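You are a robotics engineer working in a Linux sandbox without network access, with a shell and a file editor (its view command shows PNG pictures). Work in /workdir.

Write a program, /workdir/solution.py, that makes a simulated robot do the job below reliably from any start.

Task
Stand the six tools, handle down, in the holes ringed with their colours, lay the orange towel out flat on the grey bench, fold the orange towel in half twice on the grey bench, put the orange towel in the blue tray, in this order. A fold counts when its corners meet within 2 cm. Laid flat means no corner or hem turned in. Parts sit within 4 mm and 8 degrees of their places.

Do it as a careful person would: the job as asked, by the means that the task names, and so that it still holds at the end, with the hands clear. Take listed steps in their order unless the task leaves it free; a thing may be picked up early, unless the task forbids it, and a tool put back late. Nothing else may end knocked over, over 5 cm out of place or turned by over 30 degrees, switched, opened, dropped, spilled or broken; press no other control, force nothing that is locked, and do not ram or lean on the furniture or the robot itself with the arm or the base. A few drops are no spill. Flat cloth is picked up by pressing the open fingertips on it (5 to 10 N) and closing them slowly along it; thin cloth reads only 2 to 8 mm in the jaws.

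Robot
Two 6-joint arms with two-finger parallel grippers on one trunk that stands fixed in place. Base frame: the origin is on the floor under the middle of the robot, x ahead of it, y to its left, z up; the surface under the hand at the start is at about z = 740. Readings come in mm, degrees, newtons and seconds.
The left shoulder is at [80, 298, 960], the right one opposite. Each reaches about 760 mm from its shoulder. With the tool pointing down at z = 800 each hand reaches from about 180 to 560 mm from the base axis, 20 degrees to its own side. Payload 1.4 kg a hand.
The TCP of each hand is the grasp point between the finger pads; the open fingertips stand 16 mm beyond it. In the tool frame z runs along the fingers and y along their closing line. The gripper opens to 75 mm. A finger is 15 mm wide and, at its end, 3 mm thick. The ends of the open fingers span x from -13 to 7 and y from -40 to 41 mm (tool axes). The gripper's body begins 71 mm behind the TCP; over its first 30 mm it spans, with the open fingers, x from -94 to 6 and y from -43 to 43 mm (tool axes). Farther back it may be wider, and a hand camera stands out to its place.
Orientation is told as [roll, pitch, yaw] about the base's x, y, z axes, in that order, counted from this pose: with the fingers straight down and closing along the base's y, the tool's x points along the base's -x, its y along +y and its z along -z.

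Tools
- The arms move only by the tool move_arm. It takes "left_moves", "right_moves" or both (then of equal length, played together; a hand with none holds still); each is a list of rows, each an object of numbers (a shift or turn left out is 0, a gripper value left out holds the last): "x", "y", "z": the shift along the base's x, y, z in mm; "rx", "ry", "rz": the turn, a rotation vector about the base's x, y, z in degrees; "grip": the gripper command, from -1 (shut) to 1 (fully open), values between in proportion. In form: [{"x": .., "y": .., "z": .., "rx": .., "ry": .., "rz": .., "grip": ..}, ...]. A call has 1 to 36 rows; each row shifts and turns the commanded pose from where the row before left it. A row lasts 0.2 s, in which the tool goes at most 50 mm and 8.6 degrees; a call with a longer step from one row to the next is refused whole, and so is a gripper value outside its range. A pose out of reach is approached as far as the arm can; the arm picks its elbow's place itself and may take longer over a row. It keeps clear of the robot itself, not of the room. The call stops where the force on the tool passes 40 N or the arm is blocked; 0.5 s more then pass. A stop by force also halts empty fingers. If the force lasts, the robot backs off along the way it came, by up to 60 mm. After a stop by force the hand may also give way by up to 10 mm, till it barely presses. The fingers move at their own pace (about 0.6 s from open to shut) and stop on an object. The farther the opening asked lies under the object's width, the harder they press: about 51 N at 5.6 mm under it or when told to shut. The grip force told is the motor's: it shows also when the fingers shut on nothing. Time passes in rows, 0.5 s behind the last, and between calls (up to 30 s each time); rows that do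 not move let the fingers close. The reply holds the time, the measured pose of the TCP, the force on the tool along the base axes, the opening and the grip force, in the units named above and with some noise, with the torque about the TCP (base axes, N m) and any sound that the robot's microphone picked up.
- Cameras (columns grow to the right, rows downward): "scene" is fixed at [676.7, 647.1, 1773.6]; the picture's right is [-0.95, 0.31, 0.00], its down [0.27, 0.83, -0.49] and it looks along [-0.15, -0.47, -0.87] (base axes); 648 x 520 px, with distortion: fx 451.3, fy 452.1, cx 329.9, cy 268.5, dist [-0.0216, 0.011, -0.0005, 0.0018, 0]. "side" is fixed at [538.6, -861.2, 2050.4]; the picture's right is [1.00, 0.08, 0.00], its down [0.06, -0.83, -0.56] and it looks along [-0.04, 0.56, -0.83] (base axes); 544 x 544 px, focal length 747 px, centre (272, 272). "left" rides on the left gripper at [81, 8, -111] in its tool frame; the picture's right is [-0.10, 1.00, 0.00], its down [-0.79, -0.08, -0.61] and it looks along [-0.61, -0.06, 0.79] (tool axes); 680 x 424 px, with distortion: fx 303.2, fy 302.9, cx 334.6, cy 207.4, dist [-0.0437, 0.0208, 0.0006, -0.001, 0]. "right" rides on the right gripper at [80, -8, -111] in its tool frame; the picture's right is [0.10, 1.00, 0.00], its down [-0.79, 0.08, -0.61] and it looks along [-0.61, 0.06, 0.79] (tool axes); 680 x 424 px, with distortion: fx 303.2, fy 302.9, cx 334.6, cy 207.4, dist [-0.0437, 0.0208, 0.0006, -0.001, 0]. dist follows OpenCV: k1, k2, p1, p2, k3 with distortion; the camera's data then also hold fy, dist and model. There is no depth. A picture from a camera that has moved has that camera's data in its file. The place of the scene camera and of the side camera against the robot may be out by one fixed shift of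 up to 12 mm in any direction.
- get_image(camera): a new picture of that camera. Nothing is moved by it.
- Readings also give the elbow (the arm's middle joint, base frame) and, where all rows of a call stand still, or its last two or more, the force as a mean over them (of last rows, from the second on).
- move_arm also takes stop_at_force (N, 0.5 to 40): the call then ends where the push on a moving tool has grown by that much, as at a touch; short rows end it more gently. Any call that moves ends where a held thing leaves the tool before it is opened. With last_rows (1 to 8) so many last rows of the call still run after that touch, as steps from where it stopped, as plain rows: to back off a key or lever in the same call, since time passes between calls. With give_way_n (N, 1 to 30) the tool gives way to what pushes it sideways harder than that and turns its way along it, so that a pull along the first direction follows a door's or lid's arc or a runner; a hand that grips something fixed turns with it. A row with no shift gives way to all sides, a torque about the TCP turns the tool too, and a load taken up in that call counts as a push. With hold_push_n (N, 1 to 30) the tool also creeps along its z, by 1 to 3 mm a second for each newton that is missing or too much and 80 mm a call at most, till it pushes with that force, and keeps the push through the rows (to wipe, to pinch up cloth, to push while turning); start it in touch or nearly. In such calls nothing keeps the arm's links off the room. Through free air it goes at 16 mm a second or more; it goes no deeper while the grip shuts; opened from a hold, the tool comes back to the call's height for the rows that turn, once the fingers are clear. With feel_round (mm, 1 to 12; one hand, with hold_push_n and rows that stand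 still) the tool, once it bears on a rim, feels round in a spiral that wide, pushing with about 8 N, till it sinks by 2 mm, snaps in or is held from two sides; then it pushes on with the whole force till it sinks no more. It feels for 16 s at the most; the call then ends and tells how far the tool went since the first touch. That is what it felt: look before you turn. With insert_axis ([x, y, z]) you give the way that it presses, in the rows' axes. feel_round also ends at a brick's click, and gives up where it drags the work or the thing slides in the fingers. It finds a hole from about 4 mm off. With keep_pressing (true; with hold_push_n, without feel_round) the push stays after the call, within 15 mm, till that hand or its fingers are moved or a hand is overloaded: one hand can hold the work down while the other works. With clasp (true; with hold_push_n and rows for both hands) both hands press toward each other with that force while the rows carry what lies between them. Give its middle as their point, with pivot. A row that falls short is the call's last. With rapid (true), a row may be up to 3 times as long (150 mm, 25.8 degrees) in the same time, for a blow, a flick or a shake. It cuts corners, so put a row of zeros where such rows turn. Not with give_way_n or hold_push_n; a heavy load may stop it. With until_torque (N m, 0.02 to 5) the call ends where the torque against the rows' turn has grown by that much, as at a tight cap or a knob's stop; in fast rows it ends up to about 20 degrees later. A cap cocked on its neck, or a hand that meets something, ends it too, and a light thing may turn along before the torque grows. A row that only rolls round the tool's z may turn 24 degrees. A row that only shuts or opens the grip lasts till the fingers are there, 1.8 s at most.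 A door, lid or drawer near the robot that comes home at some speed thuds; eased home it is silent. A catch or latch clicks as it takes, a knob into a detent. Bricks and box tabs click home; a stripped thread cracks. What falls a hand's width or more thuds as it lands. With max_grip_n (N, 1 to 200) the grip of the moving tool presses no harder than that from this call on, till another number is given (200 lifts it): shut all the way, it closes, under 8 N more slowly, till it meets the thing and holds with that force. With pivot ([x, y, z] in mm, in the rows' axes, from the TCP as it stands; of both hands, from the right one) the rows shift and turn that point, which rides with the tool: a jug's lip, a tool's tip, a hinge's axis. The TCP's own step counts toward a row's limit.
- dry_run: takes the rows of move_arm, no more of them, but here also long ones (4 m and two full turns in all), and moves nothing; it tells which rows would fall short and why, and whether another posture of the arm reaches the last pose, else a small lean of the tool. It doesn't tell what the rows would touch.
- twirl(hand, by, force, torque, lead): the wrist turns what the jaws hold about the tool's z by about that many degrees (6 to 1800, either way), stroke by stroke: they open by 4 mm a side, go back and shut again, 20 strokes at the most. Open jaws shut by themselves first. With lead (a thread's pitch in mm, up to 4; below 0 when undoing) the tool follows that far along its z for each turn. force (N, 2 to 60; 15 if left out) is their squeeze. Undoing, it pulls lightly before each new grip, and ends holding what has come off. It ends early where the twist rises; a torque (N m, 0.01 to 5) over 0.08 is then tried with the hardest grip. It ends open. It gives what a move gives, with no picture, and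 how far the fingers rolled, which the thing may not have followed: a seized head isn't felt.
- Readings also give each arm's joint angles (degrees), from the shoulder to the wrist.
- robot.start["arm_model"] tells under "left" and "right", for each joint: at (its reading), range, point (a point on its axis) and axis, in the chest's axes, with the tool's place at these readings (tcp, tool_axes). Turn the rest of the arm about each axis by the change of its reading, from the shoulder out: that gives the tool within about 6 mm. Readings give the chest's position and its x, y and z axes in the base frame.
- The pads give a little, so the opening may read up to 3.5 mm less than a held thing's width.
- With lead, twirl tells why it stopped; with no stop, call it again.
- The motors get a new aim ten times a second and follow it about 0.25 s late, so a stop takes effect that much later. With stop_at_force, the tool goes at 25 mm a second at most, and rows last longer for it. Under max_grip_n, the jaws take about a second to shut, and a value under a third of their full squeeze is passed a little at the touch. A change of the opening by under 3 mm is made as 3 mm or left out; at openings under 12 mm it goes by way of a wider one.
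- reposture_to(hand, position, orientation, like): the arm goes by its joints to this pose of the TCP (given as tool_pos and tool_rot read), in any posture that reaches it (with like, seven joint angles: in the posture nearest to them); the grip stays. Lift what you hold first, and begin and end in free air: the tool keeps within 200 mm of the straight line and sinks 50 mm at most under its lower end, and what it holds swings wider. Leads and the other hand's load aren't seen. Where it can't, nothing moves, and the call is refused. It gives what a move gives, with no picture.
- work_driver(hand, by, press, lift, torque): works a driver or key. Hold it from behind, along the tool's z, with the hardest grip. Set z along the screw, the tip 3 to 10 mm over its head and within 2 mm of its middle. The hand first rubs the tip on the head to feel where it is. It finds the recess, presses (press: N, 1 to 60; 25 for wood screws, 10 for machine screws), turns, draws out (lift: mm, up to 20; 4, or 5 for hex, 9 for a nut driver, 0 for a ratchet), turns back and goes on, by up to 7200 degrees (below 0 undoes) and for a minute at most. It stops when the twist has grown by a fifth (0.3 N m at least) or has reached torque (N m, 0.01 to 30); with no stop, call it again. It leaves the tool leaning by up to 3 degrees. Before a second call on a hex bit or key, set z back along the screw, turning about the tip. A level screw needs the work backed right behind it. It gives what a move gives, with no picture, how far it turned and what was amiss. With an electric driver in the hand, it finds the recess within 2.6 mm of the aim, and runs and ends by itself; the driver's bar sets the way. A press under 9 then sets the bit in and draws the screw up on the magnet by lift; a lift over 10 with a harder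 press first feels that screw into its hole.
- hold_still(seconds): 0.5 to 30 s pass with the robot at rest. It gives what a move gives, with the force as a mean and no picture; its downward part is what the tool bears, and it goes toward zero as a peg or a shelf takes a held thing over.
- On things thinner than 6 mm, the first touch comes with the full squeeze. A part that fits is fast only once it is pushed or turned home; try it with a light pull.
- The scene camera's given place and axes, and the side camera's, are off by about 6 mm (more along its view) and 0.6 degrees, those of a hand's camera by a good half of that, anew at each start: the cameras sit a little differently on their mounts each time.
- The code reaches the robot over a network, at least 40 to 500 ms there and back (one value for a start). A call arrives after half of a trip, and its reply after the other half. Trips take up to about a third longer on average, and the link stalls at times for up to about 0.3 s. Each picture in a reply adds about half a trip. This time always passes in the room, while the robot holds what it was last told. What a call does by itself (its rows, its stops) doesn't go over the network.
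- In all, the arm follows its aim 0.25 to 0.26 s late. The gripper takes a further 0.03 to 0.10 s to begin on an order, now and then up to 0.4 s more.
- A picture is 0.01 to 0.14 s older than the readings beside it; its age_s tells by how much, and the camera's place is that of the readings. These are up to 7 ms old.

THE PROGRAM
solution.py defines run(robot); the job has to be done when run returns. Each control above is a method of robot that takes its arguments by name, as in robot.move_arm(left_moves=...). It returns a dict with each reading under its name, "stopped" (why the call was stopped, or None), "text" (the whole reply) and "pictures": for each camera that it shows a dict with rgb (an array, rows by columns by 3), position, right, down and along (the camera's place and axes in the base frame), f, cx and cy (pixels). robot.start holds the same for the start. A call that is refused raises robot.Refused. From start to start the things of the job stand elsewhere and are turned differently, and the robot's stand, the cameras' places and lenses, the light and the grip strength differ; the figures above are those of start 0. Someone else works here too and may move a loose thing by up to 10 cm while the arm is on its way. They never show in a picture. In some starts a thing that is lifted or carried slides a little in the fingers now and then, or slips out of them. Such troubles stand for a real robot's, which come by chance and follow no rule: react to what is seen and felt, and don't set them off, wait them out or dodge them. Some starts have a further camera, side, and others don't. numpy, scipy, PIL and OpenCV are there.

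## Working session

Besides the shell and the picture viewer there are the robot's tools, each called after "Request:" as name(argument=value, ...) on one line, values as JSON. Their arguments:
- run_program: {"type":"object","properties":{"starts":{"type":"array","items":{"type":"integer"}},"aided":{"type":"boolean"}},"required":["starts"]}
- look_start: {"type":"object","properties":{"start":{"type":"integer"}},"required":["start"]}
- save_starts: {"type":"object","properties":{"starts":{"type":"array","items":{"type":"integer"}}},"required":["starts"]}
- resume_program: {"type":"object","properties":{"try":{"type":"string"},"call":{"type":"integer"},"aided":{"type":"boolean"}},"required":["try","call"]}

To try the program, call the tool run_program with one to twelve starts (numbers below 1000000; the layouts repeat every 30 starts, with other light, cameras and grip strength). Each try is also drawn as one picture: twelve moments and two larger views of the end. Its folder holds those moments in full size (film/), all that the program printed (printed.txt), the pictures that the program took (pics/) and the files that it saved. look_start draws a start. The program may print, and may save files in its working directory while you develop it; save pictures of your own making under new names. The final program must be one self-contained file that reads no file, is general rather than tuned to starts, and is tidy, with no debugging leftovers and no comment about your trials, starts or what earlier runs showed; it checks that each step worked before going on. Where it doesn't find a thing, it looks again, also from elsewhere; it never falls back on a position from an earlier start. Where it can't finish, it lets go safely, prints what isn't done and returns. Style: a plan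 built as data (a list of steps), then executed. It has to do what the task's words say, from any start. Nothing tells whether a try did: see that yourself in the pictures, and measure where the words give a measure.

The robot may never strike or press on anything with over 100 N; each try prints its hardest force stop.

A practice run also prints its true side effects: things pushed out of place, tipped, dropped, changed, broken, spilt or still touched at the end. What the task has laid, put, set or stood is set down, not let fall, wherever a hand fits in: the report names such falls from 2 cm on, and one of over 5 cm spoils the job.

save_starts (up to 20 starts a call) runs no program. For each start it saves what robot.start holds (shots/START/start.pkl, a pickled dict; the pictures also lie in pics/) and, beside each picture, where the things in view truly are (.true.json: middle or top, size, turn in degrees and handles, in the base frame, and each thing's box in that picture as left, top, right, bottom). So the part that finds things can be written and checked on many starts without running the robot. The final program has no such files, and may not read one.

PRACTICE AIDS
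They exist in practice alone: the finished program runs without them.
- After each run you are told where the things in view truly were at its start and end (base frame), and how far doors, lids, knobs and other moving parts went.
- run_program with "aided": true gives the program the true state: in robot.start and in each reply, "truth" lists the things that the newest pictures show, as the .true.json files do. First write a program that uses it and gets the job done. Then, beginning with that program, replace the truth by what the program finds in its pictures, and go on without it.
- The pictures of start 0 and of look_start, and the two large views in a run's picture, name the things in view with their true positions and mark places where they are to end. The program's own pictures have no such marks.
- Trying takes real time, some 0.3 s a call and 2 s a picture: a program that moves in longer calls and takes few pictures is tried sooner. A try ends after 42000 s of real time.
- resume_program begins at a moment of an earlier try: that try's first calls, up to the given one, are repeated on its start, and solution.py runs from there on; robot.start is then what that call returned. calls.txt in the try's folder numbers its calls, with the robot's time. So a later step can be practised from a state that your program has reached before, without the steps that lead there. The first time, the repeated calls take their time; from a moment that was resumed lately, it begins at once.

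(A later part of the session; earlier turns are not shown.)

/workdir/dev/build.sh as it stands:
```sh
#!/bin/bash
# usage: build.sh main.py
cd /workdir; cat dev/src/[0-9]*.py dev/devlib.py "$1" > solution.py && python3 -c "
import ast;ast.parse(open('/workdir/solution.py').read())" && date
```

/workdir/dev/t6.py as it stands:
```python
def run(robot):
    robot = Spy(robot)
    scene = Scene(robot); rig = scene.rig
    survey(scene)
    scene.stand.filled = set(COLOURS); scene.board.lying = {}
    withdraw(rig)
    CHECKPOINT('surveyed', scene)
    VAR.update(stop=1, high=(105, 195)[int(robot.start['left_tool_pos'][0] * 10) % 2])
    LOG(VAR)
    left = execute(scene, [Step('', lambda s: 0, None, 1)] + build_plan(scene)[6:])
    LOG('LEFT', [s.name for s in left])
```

```bash
cd /workdir/dev/src; cat 68_finding.py 70_cloth.py 72_tray.py
```

```text
# ---------------------------------------------------------------- finding the towel and the tray

WHOLE_BENCH = (130, -640), (900, 480)
Tip = namedtuple('Tip', 'point inward flaw')
BALL = np.vstack([box_corners(-np.ones(3), np.ones(3)) * 0.66, 1.15 * np.eye(3), -1.15 * np.eye(3)])


def disc(radius):
    return cv2.getStructuringElement(cv2.MORPH_ELLIPSE, (2 * int(radius) + 1,) * 2)


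def grown(mask, radius):
    return cv2.dilate(mask.astype(np.uint8), disc(radius)) > 0


def largest_patch(mask):
    count, labels, stats, _ = cv2.connectedComponentsWithStats(mask.astype(np.uint8))
    return labels == 1 + stats[1:, cv2.CC_STAT_AREA].argmax() if count > 1 else mask


def over_area(view, low, high):
    """The pixels whose rays come down on this part of the bench."""
    height, width = view.free.shape
    ground = view.on_level(4.0 * np.stack(np.meshgrid(np.arange(width // 4), np.arange(height // 4)), -1) + 2, BENCH)[..., :2]
    inside = ((ground > low) & (ground < high)).all(-1)
    return (cv2.resize(inside.astype(np.uint8), (width, height), interpolation=cv2.INTER_NEAREST) > 0) & (view.free > 0)


def patches_like(core, amount, least, alike, area):
    """The patches that reach into the area and have the least share of the core's amount of colour, against what lies around the core."""
    if core.sum() < 120:
        return np.zeros_like(core)
    full, around = np.median(amount[core]), np.percentile(amount[grown(core, 20) & ~grown(core, 4)], 35)
    mask = (amount > around + least * (full - around)) & alike
    mask = cv2.morphologyEx(cv2.morphologyEx(mask.astype(np.uint8), cv2.MORPH_OPEN, disc(1)), cv2.MORPH_CLOSE, disc(2))
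    count, labels = cv2.connectedComponents(mask)
    strong = np.bincount(labels[area & (amount > 0.7 * full)], minlength=count)
    return (strong[labels] > 25 + 0.03 * np.bincount(labels.ravel())[labels]) & (mask > 0)


def mark_things(view):
    """Notes in the view which pixels show the towel and which the tray."""
    red, green, blue = cv2.GaussianBlur(view.rgb.astype(np.float32), (0, 0), 0.7).transpose(2, 0, 1)
    warmth, redness = (red - blue) / (red + green + blue + 15), (red - green) / (red - blue + 1e-3)
    area = over_area(view, (190, -420), (820, 330))
    core = largest_patch(~grown(~(area & (warmth > 0.27) & (red > 45) & (abs(redness - 0.66) < 0.13)), 2))
    shade = np.median(redness[core]) if core.any() else 0
    view.towel = patches_like(core, warmth, 0.36, (redness > shade - 0.11) & (redness < shade + 0.32), area)
    area = over_area(view, WHOLE_BENCH[0], (900, 100))
    view.tray = patches_like(largest_patch(area & (warmth < -0.13) & (abs(redness - 0.45) < 0.25)), -warmth, 0.28, abs(redness - 0.45) < 0.5, area)


def look(scene, name):
    """A view with the towel and the tray marked in it, and all but the tray that may stand before them hidden."""
    view = scene.rig.look(name)
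    middle, half = np.array(PLATFORM)
    parts = [box_corners((-60, y, 793), (middle[0] + half[0] + 6, y + 110, 868)) for y in range(-440, 440, 110)]
    for arm in scene.rig.arms.values():
        centres, radii = body_of(arm.side, arm.pose, arm.width)
        balls = [centre + (radius + 8) * BALL for centre, radius in zip([arm_base(arm.side), *centres[:9]], [50, *radii[:9]])]
        parts += [np.vstack(pair) for pair in zip(balls, balls[1:])]
        if arm.name != name:
            hand = gripper_parts(arm.width) + [box_corners((-30, -10, -190), (90, 10, -125))]
            parts += [(arm.pose[0] + part[:, None] @ arm.pose[1].T + 7 * BALL).reshape(-1, 3) for part in hand]
    view.hide(parts)
    mark_things(view)
    view.hide([scene.board.to_base(box_corners((-174, -114, 0), (174, 114, BOARD_TOP + 2))), scene.board.to_base(box_corners((-174, -85, 0), (100, 85, 42))),
               scene.stand.to_base(box_corners((STAND_X - 31, -108, 0), (STAND_X + 31, 108, STAND_TOP + 3))),
               scene.stand.to_base(box_corners((STAND_X - 15, -100, 0), (STAND_X + 15, 100, STAND_TOP + TOOL_LENGTH - HOLE_DEPTH + 5)))])
    return view


def overview(scene, arms):
    """Views from the fixed cameras, and from these hands raised at their own sides."""
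    middle = at_height(scene.workplace + [190, 0], BENCH)
    goals = {}
    for arm in arms:
        R = hand_axes(-62 * arm.side, 8)
        goals[arm] = middle - 500 * R @ unit([-0.46, 0, 0.89]) - R @ arm.mount()[0], R
    travel(scene, goals, dict.fromkeys(arms, FULL_OPENING), rest=4)
    return [look(scene, name) for name in [arm.name for arm in arms] + list(scene.rig.fixed)]


def rim_of(view, mask, other):
    """Pixel places on the mask's outline where nothing else stands before it."""
    contours = cv2.findContours(mask.astype(np.uint8), cv2.RETR_EXTERNAL, cv2.CHAIN_APPROX_NONE)[0]
    uv = np.vstack([np.zeros((0, 2), int)] + [contour[::2, 0] for contour in contours])
    clear = cv2.erode(((view.free > 0) & ~other).astype(np.uint8), disc(3), borderValue=0)
    return uv[clear[uv[:, 1], uv[:, 0]] > 0] + 0.5


def rectangle(middle, yaw, half):
    """Corners, counter-clockwise from the one that is near and left at yaw 0."""
    return middle[:2] + np.array([[-1, 1], [-1, -1], [1, -1], [1, 1]]) * half @ rz(yaw)[:2, :2].T


def frame_of(corners):
    """The level frame in the middle of a rectangle, with x within a quarter turn of the base's."""
    return level_pose(corners.mean(0), wrap(heading(corners[2] + corners[3] - corners[0] - corners[1]), 180))


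def sizes_of(corners):
    """The lengths of the near, right, far and left side."""
    return length(np.roll(corners, -1, 0) - corners)


def outside_sides(corners, points):
    """How far each point lies outside each side of a convex outline."""
    sides = unit(np.roll(corners, -1, 0) - corners)
    normals = sides[:, ::-1] * [1, -1]
    return points[..., :2] @ normals.T - (corners * normals).sum(1)


def fit_slab(rims, corners, heights, firmness):
    """Fits the four corners of a slab that lies on the bench to its rims, given as pairs of a view and pixel places.

    heights gives its height at each side, and firmness how well it keeps its shape.
    Also tells what length of each side was seen, and how much of the rims near it agrees."""
    grounds = [np.vstack([view.on_level(uv, BENCH + z)[:, :2] for view, uv in rims if len(uv)] + [np.zeros((0, 2))]) for z in (1, 31)]
    first = corners - corners.mean(0)

    def misses(corners):
        low, high = (outside_sides(corners, ground) for ground in grounds)
        return np.minimum(low, low + (high - low) * (np.array(heights) - 1) / 30)

    def misfit(x, near, scale, guess):
        corners = x[3:].reshape(4, 2) + x[:2] + first @ rz(x[2])[:2, :2].T
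        miss = misses(corners)[near].max(1) / scale
        return np.concatenate([np.sign(miss) * np.sqrt(np.log1p(miss ** 2)), (x[:3] - guess) / [25, 25, 8], x[3:] * firmness])

    x = np.concatenate([corners.mean(0), np.zeros(9)])
    guess = x[:3].copy()
    for scale in (10, 4, 2):
        near = abs(misses(corners).max(1)) < 4 * scale
        x = least_squares(misfit, x, args=(near, scale, guess), max_nfev=20).x
        corners = x[3:].reshape(4, 2) + x[:2] + first @ rz(x[2])[:2, :2].T
    miss = misses(corners)
    agree = abs(miss.max(1)) < 6
    seen = [8.0 * len(np.unique(grounds[0][agree & (miss.argmax(1) == k)] @ unit(corners[(k + 1) % 4] - corners[k]) // 8)) for k in range(4)]
    return corners, np.array(seen), agree.sum() / max((abs(miss.max(1)) < 45).sum(), 1)


class Footprint:
    """Where on a level the views show a thing, and where they show that there is none of it."""

    def __init__(self, views, masks, z, low=WHOLE_BENCH[0], high=WHOLE_BENCH[1]):
        self.plan = plan = Plan(low, high, 2.0)
        shown = [plan.lay(view, mask.astype(np.float32), z) > 0.5 for view, mask in zip(views, masks)]
        clear = [plan.lay(view, view.free * ~grown(view.towel & ~mask, 2), z) > 0.99 for view, mask in zip(views, masks)]
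        self.bare = np.any([c & ~s for c, s in zip(clear, shown)], 0)
        covered = np.any(shown, 0) & ~self.bare
        self.covered = covered & largest_patch(grown(covered, 8))

    def box(self):
        """The least rectangle about the thing, or None."""
        cells = self.plan.xy[self.covered]
        if len(cells) < 1000:
            return None
        middle, size, yaw = cv2.minAreaRect(cells.astype(np.float32))
        return rectangle(np.array(middle), wrap(yaw, 90), np.array(size if abs(wrap(yaw, 180)) < 45 else size[::-1]) / 2)

    def tips(self):
        """The outline's tips, each as its place, the heading into the cloth, and how unlike a free square corner it is."""
        plan, rim = self.plan, self.covered & grown(self.bare, 1)
        filled = self.covered + 0.5 * (~self.covered & ~self.bare)
        near, far = (cv2.filter2D(filled, -1, disc(r / plan.cell) / disc(r / plan.cell).sum()) for r in (20, 46))
        share = np.where(rim, near + far, 9) / 2
        found = []
        while share.min() < 0.41 and len(found) < 8:
            cell = np.unravel_index(share.argmin(), share.shape)
            away = plan.xy - plan.xy[cell]
            distance = length(away)
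            share[distance < 36] = 9
            inward = away[self.covered & (distance < 40)].mean(0)
            if self.covered[distance < 46].mean() > 0.09:
                found.append(Tip(at_height(plan.xy[cell], BENCH), heading(inward), abs(near[cell] - 0.27) + abs(far[cell] - 0.26)))
        return found


def towel_footprint(views, z=BENCH + 4):
    return Footprint(views, [view.towel for view in views], z)


def fit_towel(views, corners, heights, firmness=0.1):
    return fit_slab([(view, rim_of(view, view.towel, view.tray)) for view in views], corners, heights, firmness)


def fit_tray(scene, views):
    """Takes the tray's place from the views if they show it; tells whether they do."""
    rims = [(view, rim_of(view, view.tray, view.towel)) for view in views]
    guesses = [(scene.tray.pose[0], scene.tray.yaw)] if scene.tray else []
    box = Footprint(views, [view.tray for view in views], BENCH + TRAY_TOP / 2).box()
    if box is not None:
        guesses += [(box.mean(0), heading(box[3] - box[0]) + quarter) for quarter in (0, 90)]
    for middle, yaw in guesses:
        corners, seen, share = fit_slab(rims, rectangle(middle, yaw, TRAY_HALF), [TRAY_TOP] * 4, 0.6)
        LOG('   tray', ''.join(view.name[0] for view in views), corners.mean(0), heading(corners[3] - corners[0]), seen, share)
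        if share > 0.65 and seen[::2].sum() > 70 and seen[1::2].sum() > 70:
            scene.tray = Tray(frame_of(corners))
            return True
    return False


# ---------------------------------------------------------------- handling cloth

TOWEL_LENGTH, TOWEL_WIDTH, LAYER = 400.0, 300.0, 6.0
# A tip is pinched along its middle line, with the outer finger on the bench beside it.
TIP_OPENING, TIP_DEPTH = 60.0, 47.0


def pinch(rig, grips, opening, force=4.0):
    """Presses the open fingertips on the cloth, closes them slowly along it, and checks that they hold some.

    grips gives each arm's pose in touch with the bench, and how far the hand is to shift while it closes."""
    poses = {arm: pose for arm, (pose, _) in grips.items()}
    rig.move({arm: [raised(pose, 24)] for arm, pose in poses.items()}, speed=110, openings=dict.fromkeys(grips, opening), rest=2)
    rig.settle({arm: raised(pose, 24) for arm, pose in poses.items()}, 1.6, 16 * UP, (1, 1, 0.3), tries=3)
    rig.move({arm: [raised(pose, 3)] for arm, pose in poses.items()}, speed=45, rest=1)
    LOG('  low', *[x for arm, pose in poses.items() for x in (tips_of(arm.pose) - tips_of(pose), arm.force)])
    for _ in range(3):
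        widths = np.append(np.linspace(min(max(arm.width for arm in grips), opening), 13, 9), 0)
        aims = {}
        for arm, ((p, R), shift) in grips.items():
            track = [arm.joints_for((p + UP + shift * (1 - w / opening), R)) for w in np.append(widths[0], widths)]
            aims[arm] = [a + arm.lean_for(q, -(force + 0.3 * (k % 2)) * UP) for k, (a, q) in enumerate(zip(arm.aims(track), track))]
        if rig.play(aims, dict.fromkeys(grips, [None, None, *widths[1:]]), rest=3):
            break
    LOG('  shut', *[x for arm, (pose, shift) in grips.items() for x in (tips_of(arm.pose) - tips_of(pose) - shift, arm.force, arm.width)], CORNERS())
    check_holding(grips)


def holds_cloth(arm):
    return 1.0 < arm.width < 25


def check_holding(arms):
    for arm in arms:
        if not holds_cloth(arm):
            raise Failure('the towel is not in the %s hand' % arm.name)


def carry_cloth(scene, ways, speed=130.0, rest=1):
    done = carry(scene, ways, speed, rest)
    check_holding(ways)
    if not done:
        raise Failure('the arms were stopped: %s' % scene.rig.stopped)


def draw(scene, ways, speed=130.0, rest=1):
    """Takes held tips through points, each given against the workplace with the heading in which the cloth runs from the hand."""
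    origin = at_height(scene.workplace, BENCH)
    carry_cloth(scene, {arm: [(origin + point, rz(inward) @ scene.holds[arm]) for point, inward in way] for arm, way in ways.items()}, speed, rest)


def let_go(scene, ways, opening):
    """Opens the hands while they take their first step, and moves them on; ways lists each hand's shifts from where it is."""
    rig = scene.rig
    poses = {arm: arm.pose for arm in ways}
    rig.move({arm: [(poses[arm][0] + way[0], poses[arm][1])] for arm, way in ways.items()}, speed=60, openings=dict.fromkeys(ways, opening), rest=3)
    carry(scene, {arm: [(tips_of(poses[arm]) + shift, poses[arm][1]) for shift in way[1:]] for arm, way in ways.items()}, speed=90, rest=0)


def tip_pose(scene, arm, tip, later):
    """The cost and pose for pinching a tip; later lists places and headings of the cloth that the wrist has to follow."""
    point = tip.point + (TIP_DEPTH - TIP_OPENING / 2) * along(tip.inward) + floor_under(scene, tip.point) * UP
    swing, options = heading(point - arm_base(arm.side)), []
    for yaw in tip.inward + np.arange(-180, 180, 10):
        rolls = [swing + wrap(yaw - swing) + wrap(inward - tip.inward) - heading(place - arm_base(arm.side)) for place, inward in later]
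        cost = abs(wrap(yaw + 90 - tip.inward, 180)) + sum(0.7 * max(abs(roll) - 95, 0) for roll in rolls)
        options += [(cost + 0.4 * abs(lean), tips_at(point, hand_axes(yaw, lean))) for lean in (0, 8, 16, 22, 28, 33, 38, 43, -8, -16) if cost < 60]
    return cheapest(scene, arm, options, TIP_OPENING, scene.rig.other(arm).pose, (0, 70))


def floor_under(scene, point):
    """The height above the bench of what lies under a point."""
    on_board = (abs(scene.board.to_local(point)[:2]) < BOARD_HALF).all()
    return BOARD_TOP if on_board else TRAY_FLOOR * (abs(scene.tray.to_local(point)[:2]) < TRAY_HALF).all()


def take_tip(scene, arm, tip, later=()):
    """Looks at a tip from close by, pinches it and lifts it a little."""
    rig = scene.rig
    cost, pose = tip_pose(scene, arm, tip, later)
    if cost > 150:
        raise Failure('the %s hand cannot get at the towel' % arm.name)
    travel(scene, {arm: raised(pose, 70)}, {arm: TIP_OPENING}, rest=4)
    view = look(scene, arm.name)
    DUMP('tip', [view])
    seen = min(towel_footprint([view]).tips(), key=lambda t: length(t.point - tip.point), default=None)
    LOG('  tip', arm.name, tip.point, tip.inward, cost, yaw_of(pose[1]), 'seen', *(seen or ()), CORNERS())
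    if seen and length(seen.point - tip.point) < 35:
        tip = seen
        cost, pose = tip_pose(scene, arm, tip, later)
    elif not sample(view.towel.astype(np.float32), view.project([[tip.point + 30 * along(tip.inward)]])).all():
        raise Failure('the towel has moved')
    if cost > 150:
        raise Failure('the %s hand cannot get at the towel' % arm.name)
    if length(turn_of(pose[1] @ arm.pose[1].T)) > 25:
        travel(scene, {arm: raised(pose, 70)}, rest=0)
    pinch(rig, {arm: (pose, 8 * along(tip.inward))}, TIP_OPENING)
    scene.holds[arm] = hand_axes(yaw_of(pose[1]) - tip.inward)
    carry_cloth(scene, {arm: [(tips_of(pose) + 45 * UP + 20 * along(tip.inward), pose[1])]}, rest=0)


def put_down(scene):
    """Lowers what the hands hold onto the free bench, and lets go."""
    arms = [arm for arm in scene.rig.arms.values() if holds_cloth(arm)]
    ways = {}
    for arm in arms:
        tips = tips_of(arm.pose)
        place = np.clip(tips[:2] - scene.workplace, (60, -100), (260, 100))
        if len(arms) > 1:
            place[1] = 100 * arm.side
        place = at_height(scene.workplace + place, BENCH + 30)
        ways[arm] = [(at_height(place, max(tips[2], BENCH + 90)), arm.pose[1]), (place, hand_axes(yaw_of(arm.pose[1])))]
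    if arms:
        carry(scene, ways, speed=110)
        let_go(scene, dict.fromkeys(arms, [8 * UP, 110 * UP]), 45)


# ---------------------------------------------------------------- making room between the board and the tray

WALL_OPENING = 40.0


def find_tray(scene, views):
    """Finds the tray in the views or, failing that, from several places of the right hand."""
    for xy in ((450, -320), (330, -300), (560, -330), (450, -150), (450, -480), None):
        if fit_tray(scene, views):
            return
        views = [look(scene, 'right')] if xy and look_at(scene.rig, scene.rig.right, at_height(xy, BENCH), 430) else []
    raise Failure('the tray is not in view')


def wall_grip(scene, goal, towel):
    """The hand's pose, in the tray's frame, that takes a wall clear of the towel and can take it to the goal."""
    tray, arm, options = scene.tray, scene.rig.right, []
    for normal, (out, half) in zip((0, 90, 180, 270), (TRAY_HALF, TRAY_HALF[::-1]) * 2):
        for s in np.arange(-120, 121, 20):
            point = (out - TRAY_WALL / 2) * along(normal) + s * along(normal + 90)
            near_towel = towel.covered[length(towel.plan.xy - tray.to_base(point)[:2]) < 45].any()
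            options += [(0.15 * abs(s) + 0.6 * abs(lean) + 15 * (normal % 180 == 0) + 100 * near_towel, tips_at(point + 13 * UP, hand_axes(normal + yaw, lean)))
                        for yaw in (-90, 90) for lean in (0, 10, 20, 30, -10) if abs(s) < half - 25]
    for _, grip in sorted(options, key=lambda option: option[0]):
        poses = [raised(chain(frame, grip), lift) for frame in (tray.pose, goal) for lift in (0, 70)]
        if all(arm.slack(pose) > SLACK_WANTED for pose in poses) and all(scene.room(arm, pose, WALL_OPENING, but=tray) > 12 for pose in poses):
            return grip
    raise Failure('the hand cannot get at the tray')


def shift_tray(scene, goal, towel):
    """Slides the tray by its wall to the goal."""
    rig, arm, before = scene.rig, scene.rig.right, scene.tray.pose
    grip = wall_grip(scene, goal, towel)
    travel(scene, {arm: raised(scene.tray.placed(grip), 70)}, {arm: WALL_OPENING}, rest=4)
    view = look(scene, 'right')
    DUMP('wall', [view])
    if not fit_tray(scene, [view]) or length(scene.tray.pose[0] - before[0]) > 20:
        raise Failure('the tray has moved')
    tray = scene.tray
    rig.move({arm: [raised(tray.placed(grip), 30)]}, speed=90, rest=2)
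    rig.settle({arm: raised(tray.placed(grip), 30)}, 2.5, tries=2)
    rig.move({arm: [tray.placed(grip)]}, speed=50, rest=2)
    rig.grip([arm], [26, 13, 0], rest=2)
    LOG('  wall', arm.width, grip[0], goal[0], arm.force)
    if 0.8 < arm.width < 9:
        held = chain(undo(arm.pose), tray.pose)
        rig.move({arm: [raised(chain(goal, undo(held)), 2)]}, speed=60, rest=3)
        moved = chain(arm.pose, held)
        scene.tray = Tray(level_pose(moved[0], heading(moved[1][:, 0])))
        scene.tray_moved += np.append(moved[0][:2] - tray.pose[0][:2], wrap(scene.tray.yaw - tray.yaw))
    let_go(scene, {arm: [2 * UP, 70 * UP]}, 30)


def plan_workplace(scene):
    """Chooses where the towel is to lie; returns where the tray has to go for that, or None."""
    board, tray = scene.board.to_base(board_outline()), scene.tray
    left, right = min(board[:, 1].min(), scene.stand.to_base(box_corners((STAND_X - 27, -110, 0), (STAND_X + 27, 110, 0)))[:, 1].min()), tray.corners[:, 1].max()
    half = TOWEL_WIDTH / 2
    y = min(left - half - 28, max(right + half + 45, 0))
    scene.workplace = np.array([np.clip(min(board[:, 0].min(), tray.corners[:, 0].min()) + 8, 245, 275), y])
    LOG('workplace', scene.workplace, left, right)
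    if right > y - half - 30:
        return level_pose((tray.pose[0][0], min(y - half - 45 - TRAY_HALF[1], tray.pose[0][1])), 0)
    return None


def make_room(scene):
    """Sees to it that the towel has room to lie flat; returns fresh views of the bench."""
    rig = scene.rig
    for _ in range(4):
        views = overview(scene, [rig.left, rig.right])
        DUMP('over', views)
        find_tray(scene, views[1:3])
        goal = plan_workplace(scene)
        if goal is None:
            return views
        try:
            shift_tray(scene, goal, towel_footprint(views))
        except Failure as failure:
            LOG('TROUBLE', failure)
    raise Failure('the tray leaves no room for the towel')


def return_tray(scene):
    """Puts the tray back if it had to make much room."""
    rig = scene.rig
    for _ in range(4):
        if length(scene.tray_moved[:2]) < 20 and abs(scene.tray_moved[2]) < 10:
            return
        views = overview(scene, [rig.right])
        find_tray(scene, views[:2])
        try:
            shift_tray(scene, level_pose(scene.tray.pose[0][:2] - scene.tray_moved[:2], scene.tray.yaw - scene.tray_moved[2]), towel_footprint(views, BENCH + 15))
        except Failure as failure:
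            LOG('TROUBLE', failure)
    raise Failure('the tray is not back in its place')
```

```bash
cd /workdir/dev/src; cat 74_flatten.py 76_fold.py 90_plan.py
```

```text
# ---------------------------------------------------------------- laying the towel flat
# Hung by one corner, the towel shows the opposite one; held by both and trailed, it shows the other two.

DIAGONAL_HEADING = 120.0
EDGE_INSET = TIP_DEPTH / np.sqrt(2)


def first_tip(scene, footprint):
    """The hand and the tip with which to pick the towel up."""
    rig, cells = scene.rig, footprint.plan.xy[footprint.covered]
    if len(cells) < 300:
        raise Failure('the towel is not in view')
    middle = at_height(cells.mean(0), BENCH)
    ends = [at_height(cells[(cells @ along(a)[:2]).argmax()], BENCH) for a in range(0, 360, 45)]
    tips = footprint.tips() + [Tip(end, heading(middle - end), 0.8) for end in ends]
    options = [(tip_pose(scene, arm, tip, ())[0] + 250 * tip.flaw - 0.5 * length(tip.point - middle) + 90 * (arm is rig.left), arm, tip)
               for tip in tips for arm in (rig.right, rig.left)]
    LOG('  tips', [(int(c), a.name[0], t.point[:2].astype(int).tolist(), round(float(t.flaw), 2)) for c, a, t in sorted(options, key=lambda o: o[0])[:4] if c < 1e4])
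    return min(options, key=lambda option: option[0])[1:]


def trail(scene, arm):
    """Lets the towel hang from one hand and trails it on the bench; returns its end, and how far that is from the hand."""
    side, inward = arm.side, -35 * arm.side
    draw(scene, {arm: [((220, 0, 280), inward), ((300, -50 * side, 495), inward)]}, speed=170, rest=6)
    draw(scene, {arm: [((200, 20 * side, 370), inward), ((30, 140 * side, 220), inward)]}, rest=0)
    views = overview(scene, [scene.rig.other(arm)])
    DUMP('trail', views)
    hand, footprint = tips_of(arm.pose), towel_footprint(views)
    ahead = lambda tip: (tip.point - hand) @ along(inward)
    end = max(footprint.tips(), key=ahead, default=None)
    LOG('  trail', hand, *(end or ()), end and ahead(end), CORNERS())
    return end, length((end.point - hand)[:2]) if end and ahead(end) > 0 else 0


def take_diagonal(scene, views):
    """Ends with opposite corners in the two hands; returns how far apart the hands may go."""
    rig = scene.rig
    for _ in range(4):
        arm, tip = first_tip(scene, towel_footprint(views))
        take_tip(scene, arm, tip)
        end, distance = trail(scene, arm)
        if arm is rig.right and distance > 240:
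            origin = at_height(scene.workplace, BENCH)
            take_tip(scene, rig.left, end, [(origin + [0, 130, 0], DIAGONAL_HEADING - 180), (origin + [35, 115, 0], -45)])
            return min(400 + 0.75 * (distance - 320), 400)
        put_down(scene)
        views = overview(scene, [rig.left, rig.right])
    raise Failure('the towel does not hang out')


def take_edge(scene, span):
    """From the hold by opposite corners, takes the right hand to the corner that shares a short hem with the left one."""
    rig, origin = scene.rig, at_height(scene.workplace, BENCH)
    across, ahead = along(DIAGONAL_HEADING), along(DIAGONAL_HEADING - 90)

    def both(*way):
        return {arm: [(np.array([90, -40, height]) + s * ahead + arm.side * (span - slack) / 2 * across, DIAGONAL_HEADING - 90 - 90 * arm.side)
                      for s, height, slack in way] for arm in rig.arms.values()}

    draw(scene, both((60, 320, 25), (-15, 290, 0)), rest=4)
    LOG('  diagonal', rig.left.width, rig.right.width, CORNERS())
    draw(scene, both((20, 230, 5), (165, 120, 60)), speed=90)
    draw(scene, {rig.right: [((300, -80, 22), DIAGONAL_HEADING)]}, speed=90)
    let_go(scene, {rig.right: [8 * UP, 100 * UP - 30 * across]}, 40)
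    expected = origin + [60, 10, 0]
    R = hand_axes(75, 0)
    travel(scene, {rig.right: free_pose(scene, rig.right, expected + [25, -40, 130], R, TIP_OPENING, rig.left.pose)}, {rig.right: TIP_OPENING}, rest=4)
    views = [look(scene, name) for name in ['right', *rig.fixed]]
    DUMP('tips', views)
    tips = towel_footprint(views).tips()
    LOG('  tips', [(t.point[:2].astype(int).tolist(), int(t.inward), round(float(t.flaw), 2)) for t in tips], 'expected', expected, CORNERS())
    tips = [tip for tip in tips if length(tip.point - expected) < 90 and abs(wrap(tip.inward - heading(ahead))) < 70]
    if not tips:
        raise Failure('no free corner shows')
    take_tip(scene, rig.right, min(tips, key=lambda tip: length(tip.point - expected)), [(origin + [450, -115, 0], 10), (origin + [35, -115, 0], 45)])


def lay_by_edge(scene):
    """Lets the towel hang by the short hem and draws it down toward the robot, so that it lies flat."""
    arms, half = scene.rig.arms.values(), TOWEL_WIDTH / 2 - EDGE_INSET + 3

    def both(*way):
        return {arm: [((EDGE_INSET + x, arm.side * (half - slack), height), -inward * arm.side) for x, height, slack, inward in way] for arm in arms}

    draw(scene, both((120, 200, 8, 50), (250, 380, 3, 30), (417, 415, 0, 20)), rest=6)
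    LOG('  edge', *[arm.width for arm in arms], CORNERS())
    DUMP('edge', [look(scene, 'scene')])
    draw(scene, both((345, 350, 0, 20), (32, 35, 0, 40), (0, 10, 0, 45)), speed=110, rest=2)
    LOG('  down', *[arm.width for arm in arms], CORNERS())
    let_go(scene, {arm: [np.array([-3, 3 * arm.side, 6]), np.array([-12, 12 * arm.side, 70])] for arm in arms}, 40)


def lay_flat(scene):
    """Spreads the towel out on the workplace, whatever state it is in."""
    take_edge(scene, take_diagonal(scene, make_room(scene)))
    lay_by_edge(scene)


# ---------------------------------------------------------------- folding the towel
# A state of the towel: its height at the near, right, far and left side, and the bounds of its length (along x) and width.

State = namedtuple('State', 'heights least most')
FLAT = State((LAYER,) * 4, (380, 282), (430, 322))
HALVED = State((12, 16, 12, 12), (280, 176), (325, 214))
QUARTERED = State((22, 26, 22, 22), (132, 172), (168, 218))

RIDGE_GAP, RIDGE_OPENING = 210.0, 60.0
HEM_GAP, HEM_OPENING, HEM_DEPTH = 162.0, 54.0, 42.0


def lies_as(state, scene, views):
    """Whether the towel lies as a full rectangle of this state's size; notes its corners."""
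    footprint = towel_footprint(views, BENCH + np.mean(state.heights) / 2)
    box = footprint.box()
    if box is None:
        return False
    scene.towel, seen, share = fit_towel(views, box, state.heights, 0.08)
    sizes = sizes_of(scene.towel).reshape(2, 2)[:, ::-1]
    lack = cdist(scene.towel, footprint.plan.xy[~footprint.bare]).min(1)
    LOG('  slab', scene.towel.astype(int).tolist(), sizes.ravel(), seen, share, 'lack', lack, CORNERS())
    return (sizes > state.least).all() and (sizes < state.most).all() and share > 0.75 and lack.max() < 9 + max(state.heights)


def point_on(corners, side, share):
    """The point on the bench that lies this share along a side."""
    return at_height(corners[side] + share * (corners[(side + 1) % 4] - corners[side]), BENCH)


def grips_by_sight(scene, arms, state, grip_for, opening):
    """Takes hands over their grips on the towel; returns the grips as each hand's own picture places them."""
    travel(scene, {arm: raised(grip_for(arm, scene.towel), 85) for arm in arms}, dict.fromkeys(arms, opening), rest=4)
    grips = {}
    for arm in arms:
        view = look(scene, arm.name)
        DUMP('hover', [view])
        corners, seen, share = fit_towel([view], scene.towel, state.heights, 0.15)
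        grips[arm] = grip_for(arm, corners)
        LOG('  sight', arm.name, (corners - scene.towel).round().tolist(), seen, share, arm.slack(grips[arm]), scene.room(arm, grips[arm], opening))
        if share < 0.55 or seen.sum() < 150 or length(corners - scene.towel).max() > 28:
            raise Failure('the towel has moved')
        if arm.slack(grips[arm]) < 0 or scene.room(arm, grips[arm], opening) < 3:
            raise Failure('the %s hand cannot get at the towel' % arm.name)
    return {arm: (pose, np.zeros(3)) for arm, pose in grips.items()}


def fold_once(scene):
    """Pinches up the towel's middle line, lets both halves hang, turns it a quarter and lays it down from left to right."""
    rig = scene.rig
    arms = list(rig.arms.values())

    def axes(arm, across):
        return hand_axes(across + 180, 14 * arm.side) if VAR.get('tandem', 1) else hand_axes(across + 90 + 90 * arm.side, 14)

    def grip_for(arm, corners):
        right, left = point_on(corners, 1, 0.5), point_on(corners, 3, 0.5)
        across = heading(left - right)
        # The far half, which ends on top, is taken shorter and a little askew: the second fold uses both up.
        return tips_at((left + right) / 2 + arm.side * RIDGE_GAP / 2 * along(across) + (7.5 - VAR.get('skew', 2.1) * arm.side) * along(across - 90), axes(arm, across))

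    def ridge(*way):
        return {arm: [(middle + arm.side * RIDGE_GAP / 2 * along(across), axes(arm, across)) for middle, across in way] for arm in arms}

    grips = grips_by_sight(scene, arms, FLAT, grip_for, RIDGE_OPENING)
    pinch(rig, grips, RIDGE_OPENING)
    left, right = (tips_of(grips[arm][0]) for arm in arms)
    crease = at_height(scene.workplace + [160, -115], BENCH)
    carry_cloth(scene, ridge(((left + right) / 2 + 215 * UP, heading(left - right)), (crease + [0, 250, 208], 178)), speed=120, rest=5)
    LOG('  hang', *[arm.width for arm in arms], CORNERS())
    carry_cloth(scene, ridge(*[(crease + [0, y, z], 178) for y, z in ((232, 182), (138, 138), (30, 32), (0, 14))]), speed=110, rest=2)
    let_go(scene, dict.fromkeys(arms, [5 * UP, 75 * UP]), 45)


def fold_again(scene):
    """Takes the near hem of the halved towel and lays it over onto the far one."""
    rig = scene.rig
    arms = list(rig.arms.values())
    inset = {rig.left: 17.0, rig.right: 17.0 + HEM_GAP}

    def axes(arm, ahead, roll=0.0):
        return turn(roll * along(ahead + 90)) @ hand_axes(ahead - 90 * arm.side, 21)

    def grip_for(arm, corners):
        hem = unit(at_height(corners[1] - corners[0], 0))
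        ahead = heading(hem) + 90
        return tips_at(at_height(corners[0], BENCH) + inset[arm] * hem + (HEM_DEPTH - HEM_OPENING / 2) * along(ahead), axes(arm, ahead, -3))

    grips = grips_by_sight(scene, arms, HALVED, grip_for, HEM_OPENING)
    pinch(rig, grips, HEM_OPENING, 8.0)
    ahead = heading(scene.towel[3] - scene.towel[0])
    forth, tips = along(ahead), {arm: tips_of(grips[arm][0]) for arm in arms}
    back = np.clip(scene.workplace[0] + 10 - np.mean([p[0] for p in tips.values()]), -70, 10)
    carry_cloth(scene, {arm: [(tips[arm] + s * forth + z * UP, axes(arm, ahead)) for s, z in ((0, 60), (back, 122))] for arm in arms}, speed=110, rest=4)
    expected = rectangle(np.mean(list(tips.values()), 0) + (back + 170) * forth, ahead, (30, 97))
    hems = {}
    for arm in arms:
        view = look(scene, arm.name)
        DUMP('apex', [view])
        hems[arm], seen, share = fit_towel([view], expected, HALVED.heights, 0.12)
        LOG('  apex', arm.name, arm.width, hems[arm][2:].round().tolist(), (hems[arm] - expected)[2:].round().tolist(), seen, share, CORNERS())
        if seen[2] < 40:
            raise Failure('the far hem is not in view')
    ends = {}
    for arm in arms:
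        hem = unit(at_height(hems[arm][2] - hems[arm][3], 0))
        end = at_height(hems[rig.left][3], BENCH) + inset[arm] * hem
        ends[arm] = end - (outside_sides(hems[arm], end)[2] + VAR.get('last', 33)) * forth
    carry_cloth(scene, {arm: [(ends[arm] - s * forth + z * UP, axes(arm, ahead, roll)) for s, z, roll in ((98, 122, 0), (45, 68, 15), (0, 22, 15))] for arm in arms},
                speed=90, rest=3)
    LOG('  down', *[x for arm in arms for x in (tips_of(arm.pose) - ends[arm], arm.width)], CORNERS())
    let_go(scene, dict.fromkeys(arms, [12 * forth + 10 * UP, 35 * forth + 18 * UP, 45 * forth + 80 * UP]), 50)


# ---------------------------------------------------------------- putting the towel in the tray

PACKET_OPENING, PACKET_DEPTH = 60.0, 45.0


def put_in_tray(scene):
    """Takes the folded towel by its closed right side and lays it into the tray from the left."""
    rig, arm = scene.rig, scene.rig.right

    def grip_for(arm, corners):
        ahead = heading(corners[2] - corners[1])
        return tips_at(point_on(corners, 1, 0.5) + (PACKET_DEPTH - PACKET_OPENING / 2) * along(ahead + 90) + 2 * UP, hand_axes(ahead, 10, 6))

    find_tray(scene, [look(scene, name) for name in ['right', *rig.fixed]])
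    grips = grips_by_sight(scene, [arm], QUARTERED, grip_for, PACKET_OPENING)
    pinch(rig, grips, PACKET_OPENING, 8.0)
    tips, R = tips_of(arm.pose), hand_axes(yaw_of(arm.pose[1]), 10)
    high = VAR.get('high', 105)
    carry_cloth(scene, {arm: [(tips + [0, 20, 60], R), (tips + [0, 35 + (high - 105) * 0.5, high], R)]}, speed=100, rest=3)
    views = [look(scene, name) for name in ['right', *rig.fixed]]
    DUMP('lifted', views)
    fit_tray(scene, views)
    LOG('  lifted', arm.width, CORNERS())
    x = np.clip(scene.tray.to_local(tips)[0], -40, 40)
    way = ((190, 105), (50, 105), (5, 90), (-58, 42), (-78, 16)) if high < 150 else ((190, high), (125, high), (85, 150), (-40, 40), (-66, 16))
    carry_cloth(scene, {arm: [(scene.tray.to_base([x, y, z]), hand_axes(scene.tray.yaw, 10)) for y, z in way]}, speed=100, rest=2)
    LOG('  in', arm.width, scene.tray.to_local(tips_of(arm.pose)), CORNERS())
    let_go(scene, {arm: [10 * UP, 100 * UP]}, 50)


def lies_in_tray(scene, views):
    find_tray(scene, views[1:3])
    footprint = towel_footprint(views, BENCH + 18)
    cells = footprint.plan.xy[footprint.covered]
    beyond = outside_sides(scene.tray.corners, cells).max(1)
    LOG('  in tray', len(cells) * 4, len(cells) and np.percentile(beyond, 99.5), scene.tray.pose[0], scene.tray.yaw, CORNERS())
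    return 22000 < len(cells) * footprint.plan.cell ** 2 < 42000 and np.percentile(beyond, 99.5) < 8


# ---------------------------------------------------------------- the plan
# A step's check, if it has one, tells from fresh views of the bench whether its result holds.

Step = namedtuple('Step', 'name action check tries')


def build_plan(scene):
    """The tools from the middle of the board outward, then the towel."""
    colours = sorted(COLOURS, key=lambda colour: abs(NOTCH_X[scene.board.notches[colour]] + 12))
    return [Step('stand the %s tool in its hole' % colour, partial(stand_tool, colour=colour), None, 1) for colour in colours] + [
        Step('lay the towel flat', lay_flat, partial(lies_as, FLAT), 9),
        Step('fold the towel in half', fold_once, partial(lies_as, HALVED), 6),
        Step('fold the towel in half again', fold_again, partial(lies_as, QUARTERED), 5),
        Step('put the towel in the tray', put_in_tray, lies_in_tray, 4),
        Step('put the tray back', return_tray, None, 1)]


def execute(scene, plan):
    """Works through the plan, going back as far as a failed step has undone earlier ones; returns the steps left undone."""
    arms, used, k = list(scene.rig.arms.values()), dict.fromkeys(plan, 0), 0
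    while k < len(plan) and used[plan[k]] < plan[k].tries:
        step = plan[k]
        used[step] += 1
        LOG('STEP', step.name)
        try:
            step.action(scene)
            worked = True
        except Failure as failure:
            print('Could not %s: %s.' % (step.name, failure))
            LOG('TROUBLE', failure, CORNERS())
            worked = False
        if not step.check:
            k += worked
            continue
        put_down(scene)
        views = overview(scene, arms)
        DUMP('after', views)
        if worked and step.check(scene, views):
            LOG('DONE', step.name, REPORT())
            CHECKPOINT(step.name, scene)
            k += 1
        else:
            LOG('NOT DONE', step.name, REPORT())
            if VAR.get('stop'): return plan[k:]
            while plan[k - 1].check and not plan[k - 1].check(scene, views):
                k -= 1
    return plan[k:]
```

```bash
cd /workdir; dev/build.sh dev/t6.py; cat dev/last.sh; cat dev/show.py; cat dev/f1.py | head -50
```

```text
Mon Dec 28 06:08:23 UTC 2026
#!/bin/bash
cd /workdir; r=$(ls -d runs/* | tail -1); date; echo $r; grep -v "carry\|travel" $r/log.txt | cut -c1-${3:-300}; python3 dev/show.py ${1:-2} ${2:-1} $r/d*.pkl
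exec(open('/workdir/dev/env.py').read())
# usage: show.py cols scale pkl...   shows the views inside the dumps, hand views turned upright
def views_in(o):
    if isinstance(o, View) or type(o).__name__=='View': return [o]
    if isinstance(o,(list,tuple)): return [v for x in o for v in views_in(x)]
    return []
ims=[]
for f in sys.argv[3:]:
    for v in views_in(load(f)):
        im=v.rgb[...,::-1].copy()
        ims.append(cv2.rotate(im,cv2.ROTATE_180) if v.name in SIDES else im)
mont(ims,'/workdir/dev/m.png',int(sys.argv[1]),float(sys.argv[2]))
exec(open('/workdir/dev/env.py').read())
from layouts import things
def scene_of(s):
    class R:
        start=load(f'/workdir/shots/{s}/start.pkl')
        def get_image(self,camera): return {'pictures':{camera:self.start['pictures'][camera]}}
    sc=Scene(R()); d=things(s); b=d['tool board']
    pose=level_pose(b['centre'],b['yaw']+90)
    sc.board=Board(pose,dict(zip(COLOURS,range(6)))); sc.board.lying={}; sc.stand=Stand(pose,dict(zip(COLOURS,range(6)))); sc.stand.filled=set(COLOURS)
    return sc,d
def tint(v):
    im=v.rgb[...,::-1].copy()
    im[v.free==0]=(im[v.free==0]*0.5+[60,0,60]).astype(np.uint8)
    for m,c in ((v.towel,(0,255,0)),(v.tray,(0,255,255))):
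        cv2.drawContours(im,cv2.findContours(m.astype(np.uint8),cv2.RETR_LIST,1)[0],-1,c,1)
    return im
if __name__=='__main__':
    ims=[]
    for s in range(20):
        sc,d=scene_of(s); t=time.time()
        views=[look(sc,n) for n in ('scene','right')]
        L0=LOG; LOG=(lambda *a:None) if s not in (0,3,5,10) else LOG
        ok=fit_tray(sc,views[:1]); LOG=L0
        tr=d['blue tray']; A=np.array(d['orange towel']['own_corners'][2])
        tips=sorted(towel_footprint(views[:1]).tips(),key=lambda t:t.flaw)
        print(s,ok and (sc.tray.pose[0]-tr.get('centre',tr.get('top')))[:2],ok and round(wrap(sc.tray.yaw-tr['yaw']-90,180),1),[((t.point-A)[:2].astype(int).tolist(),int(t.inward),round(float(t.flaw),2)) for t in tips[:3]],round(time.time()-t,1))
        ims.append(tint(views[0]))
    mont(ims,'/workdir/dev/m.png',5,0.6)
```

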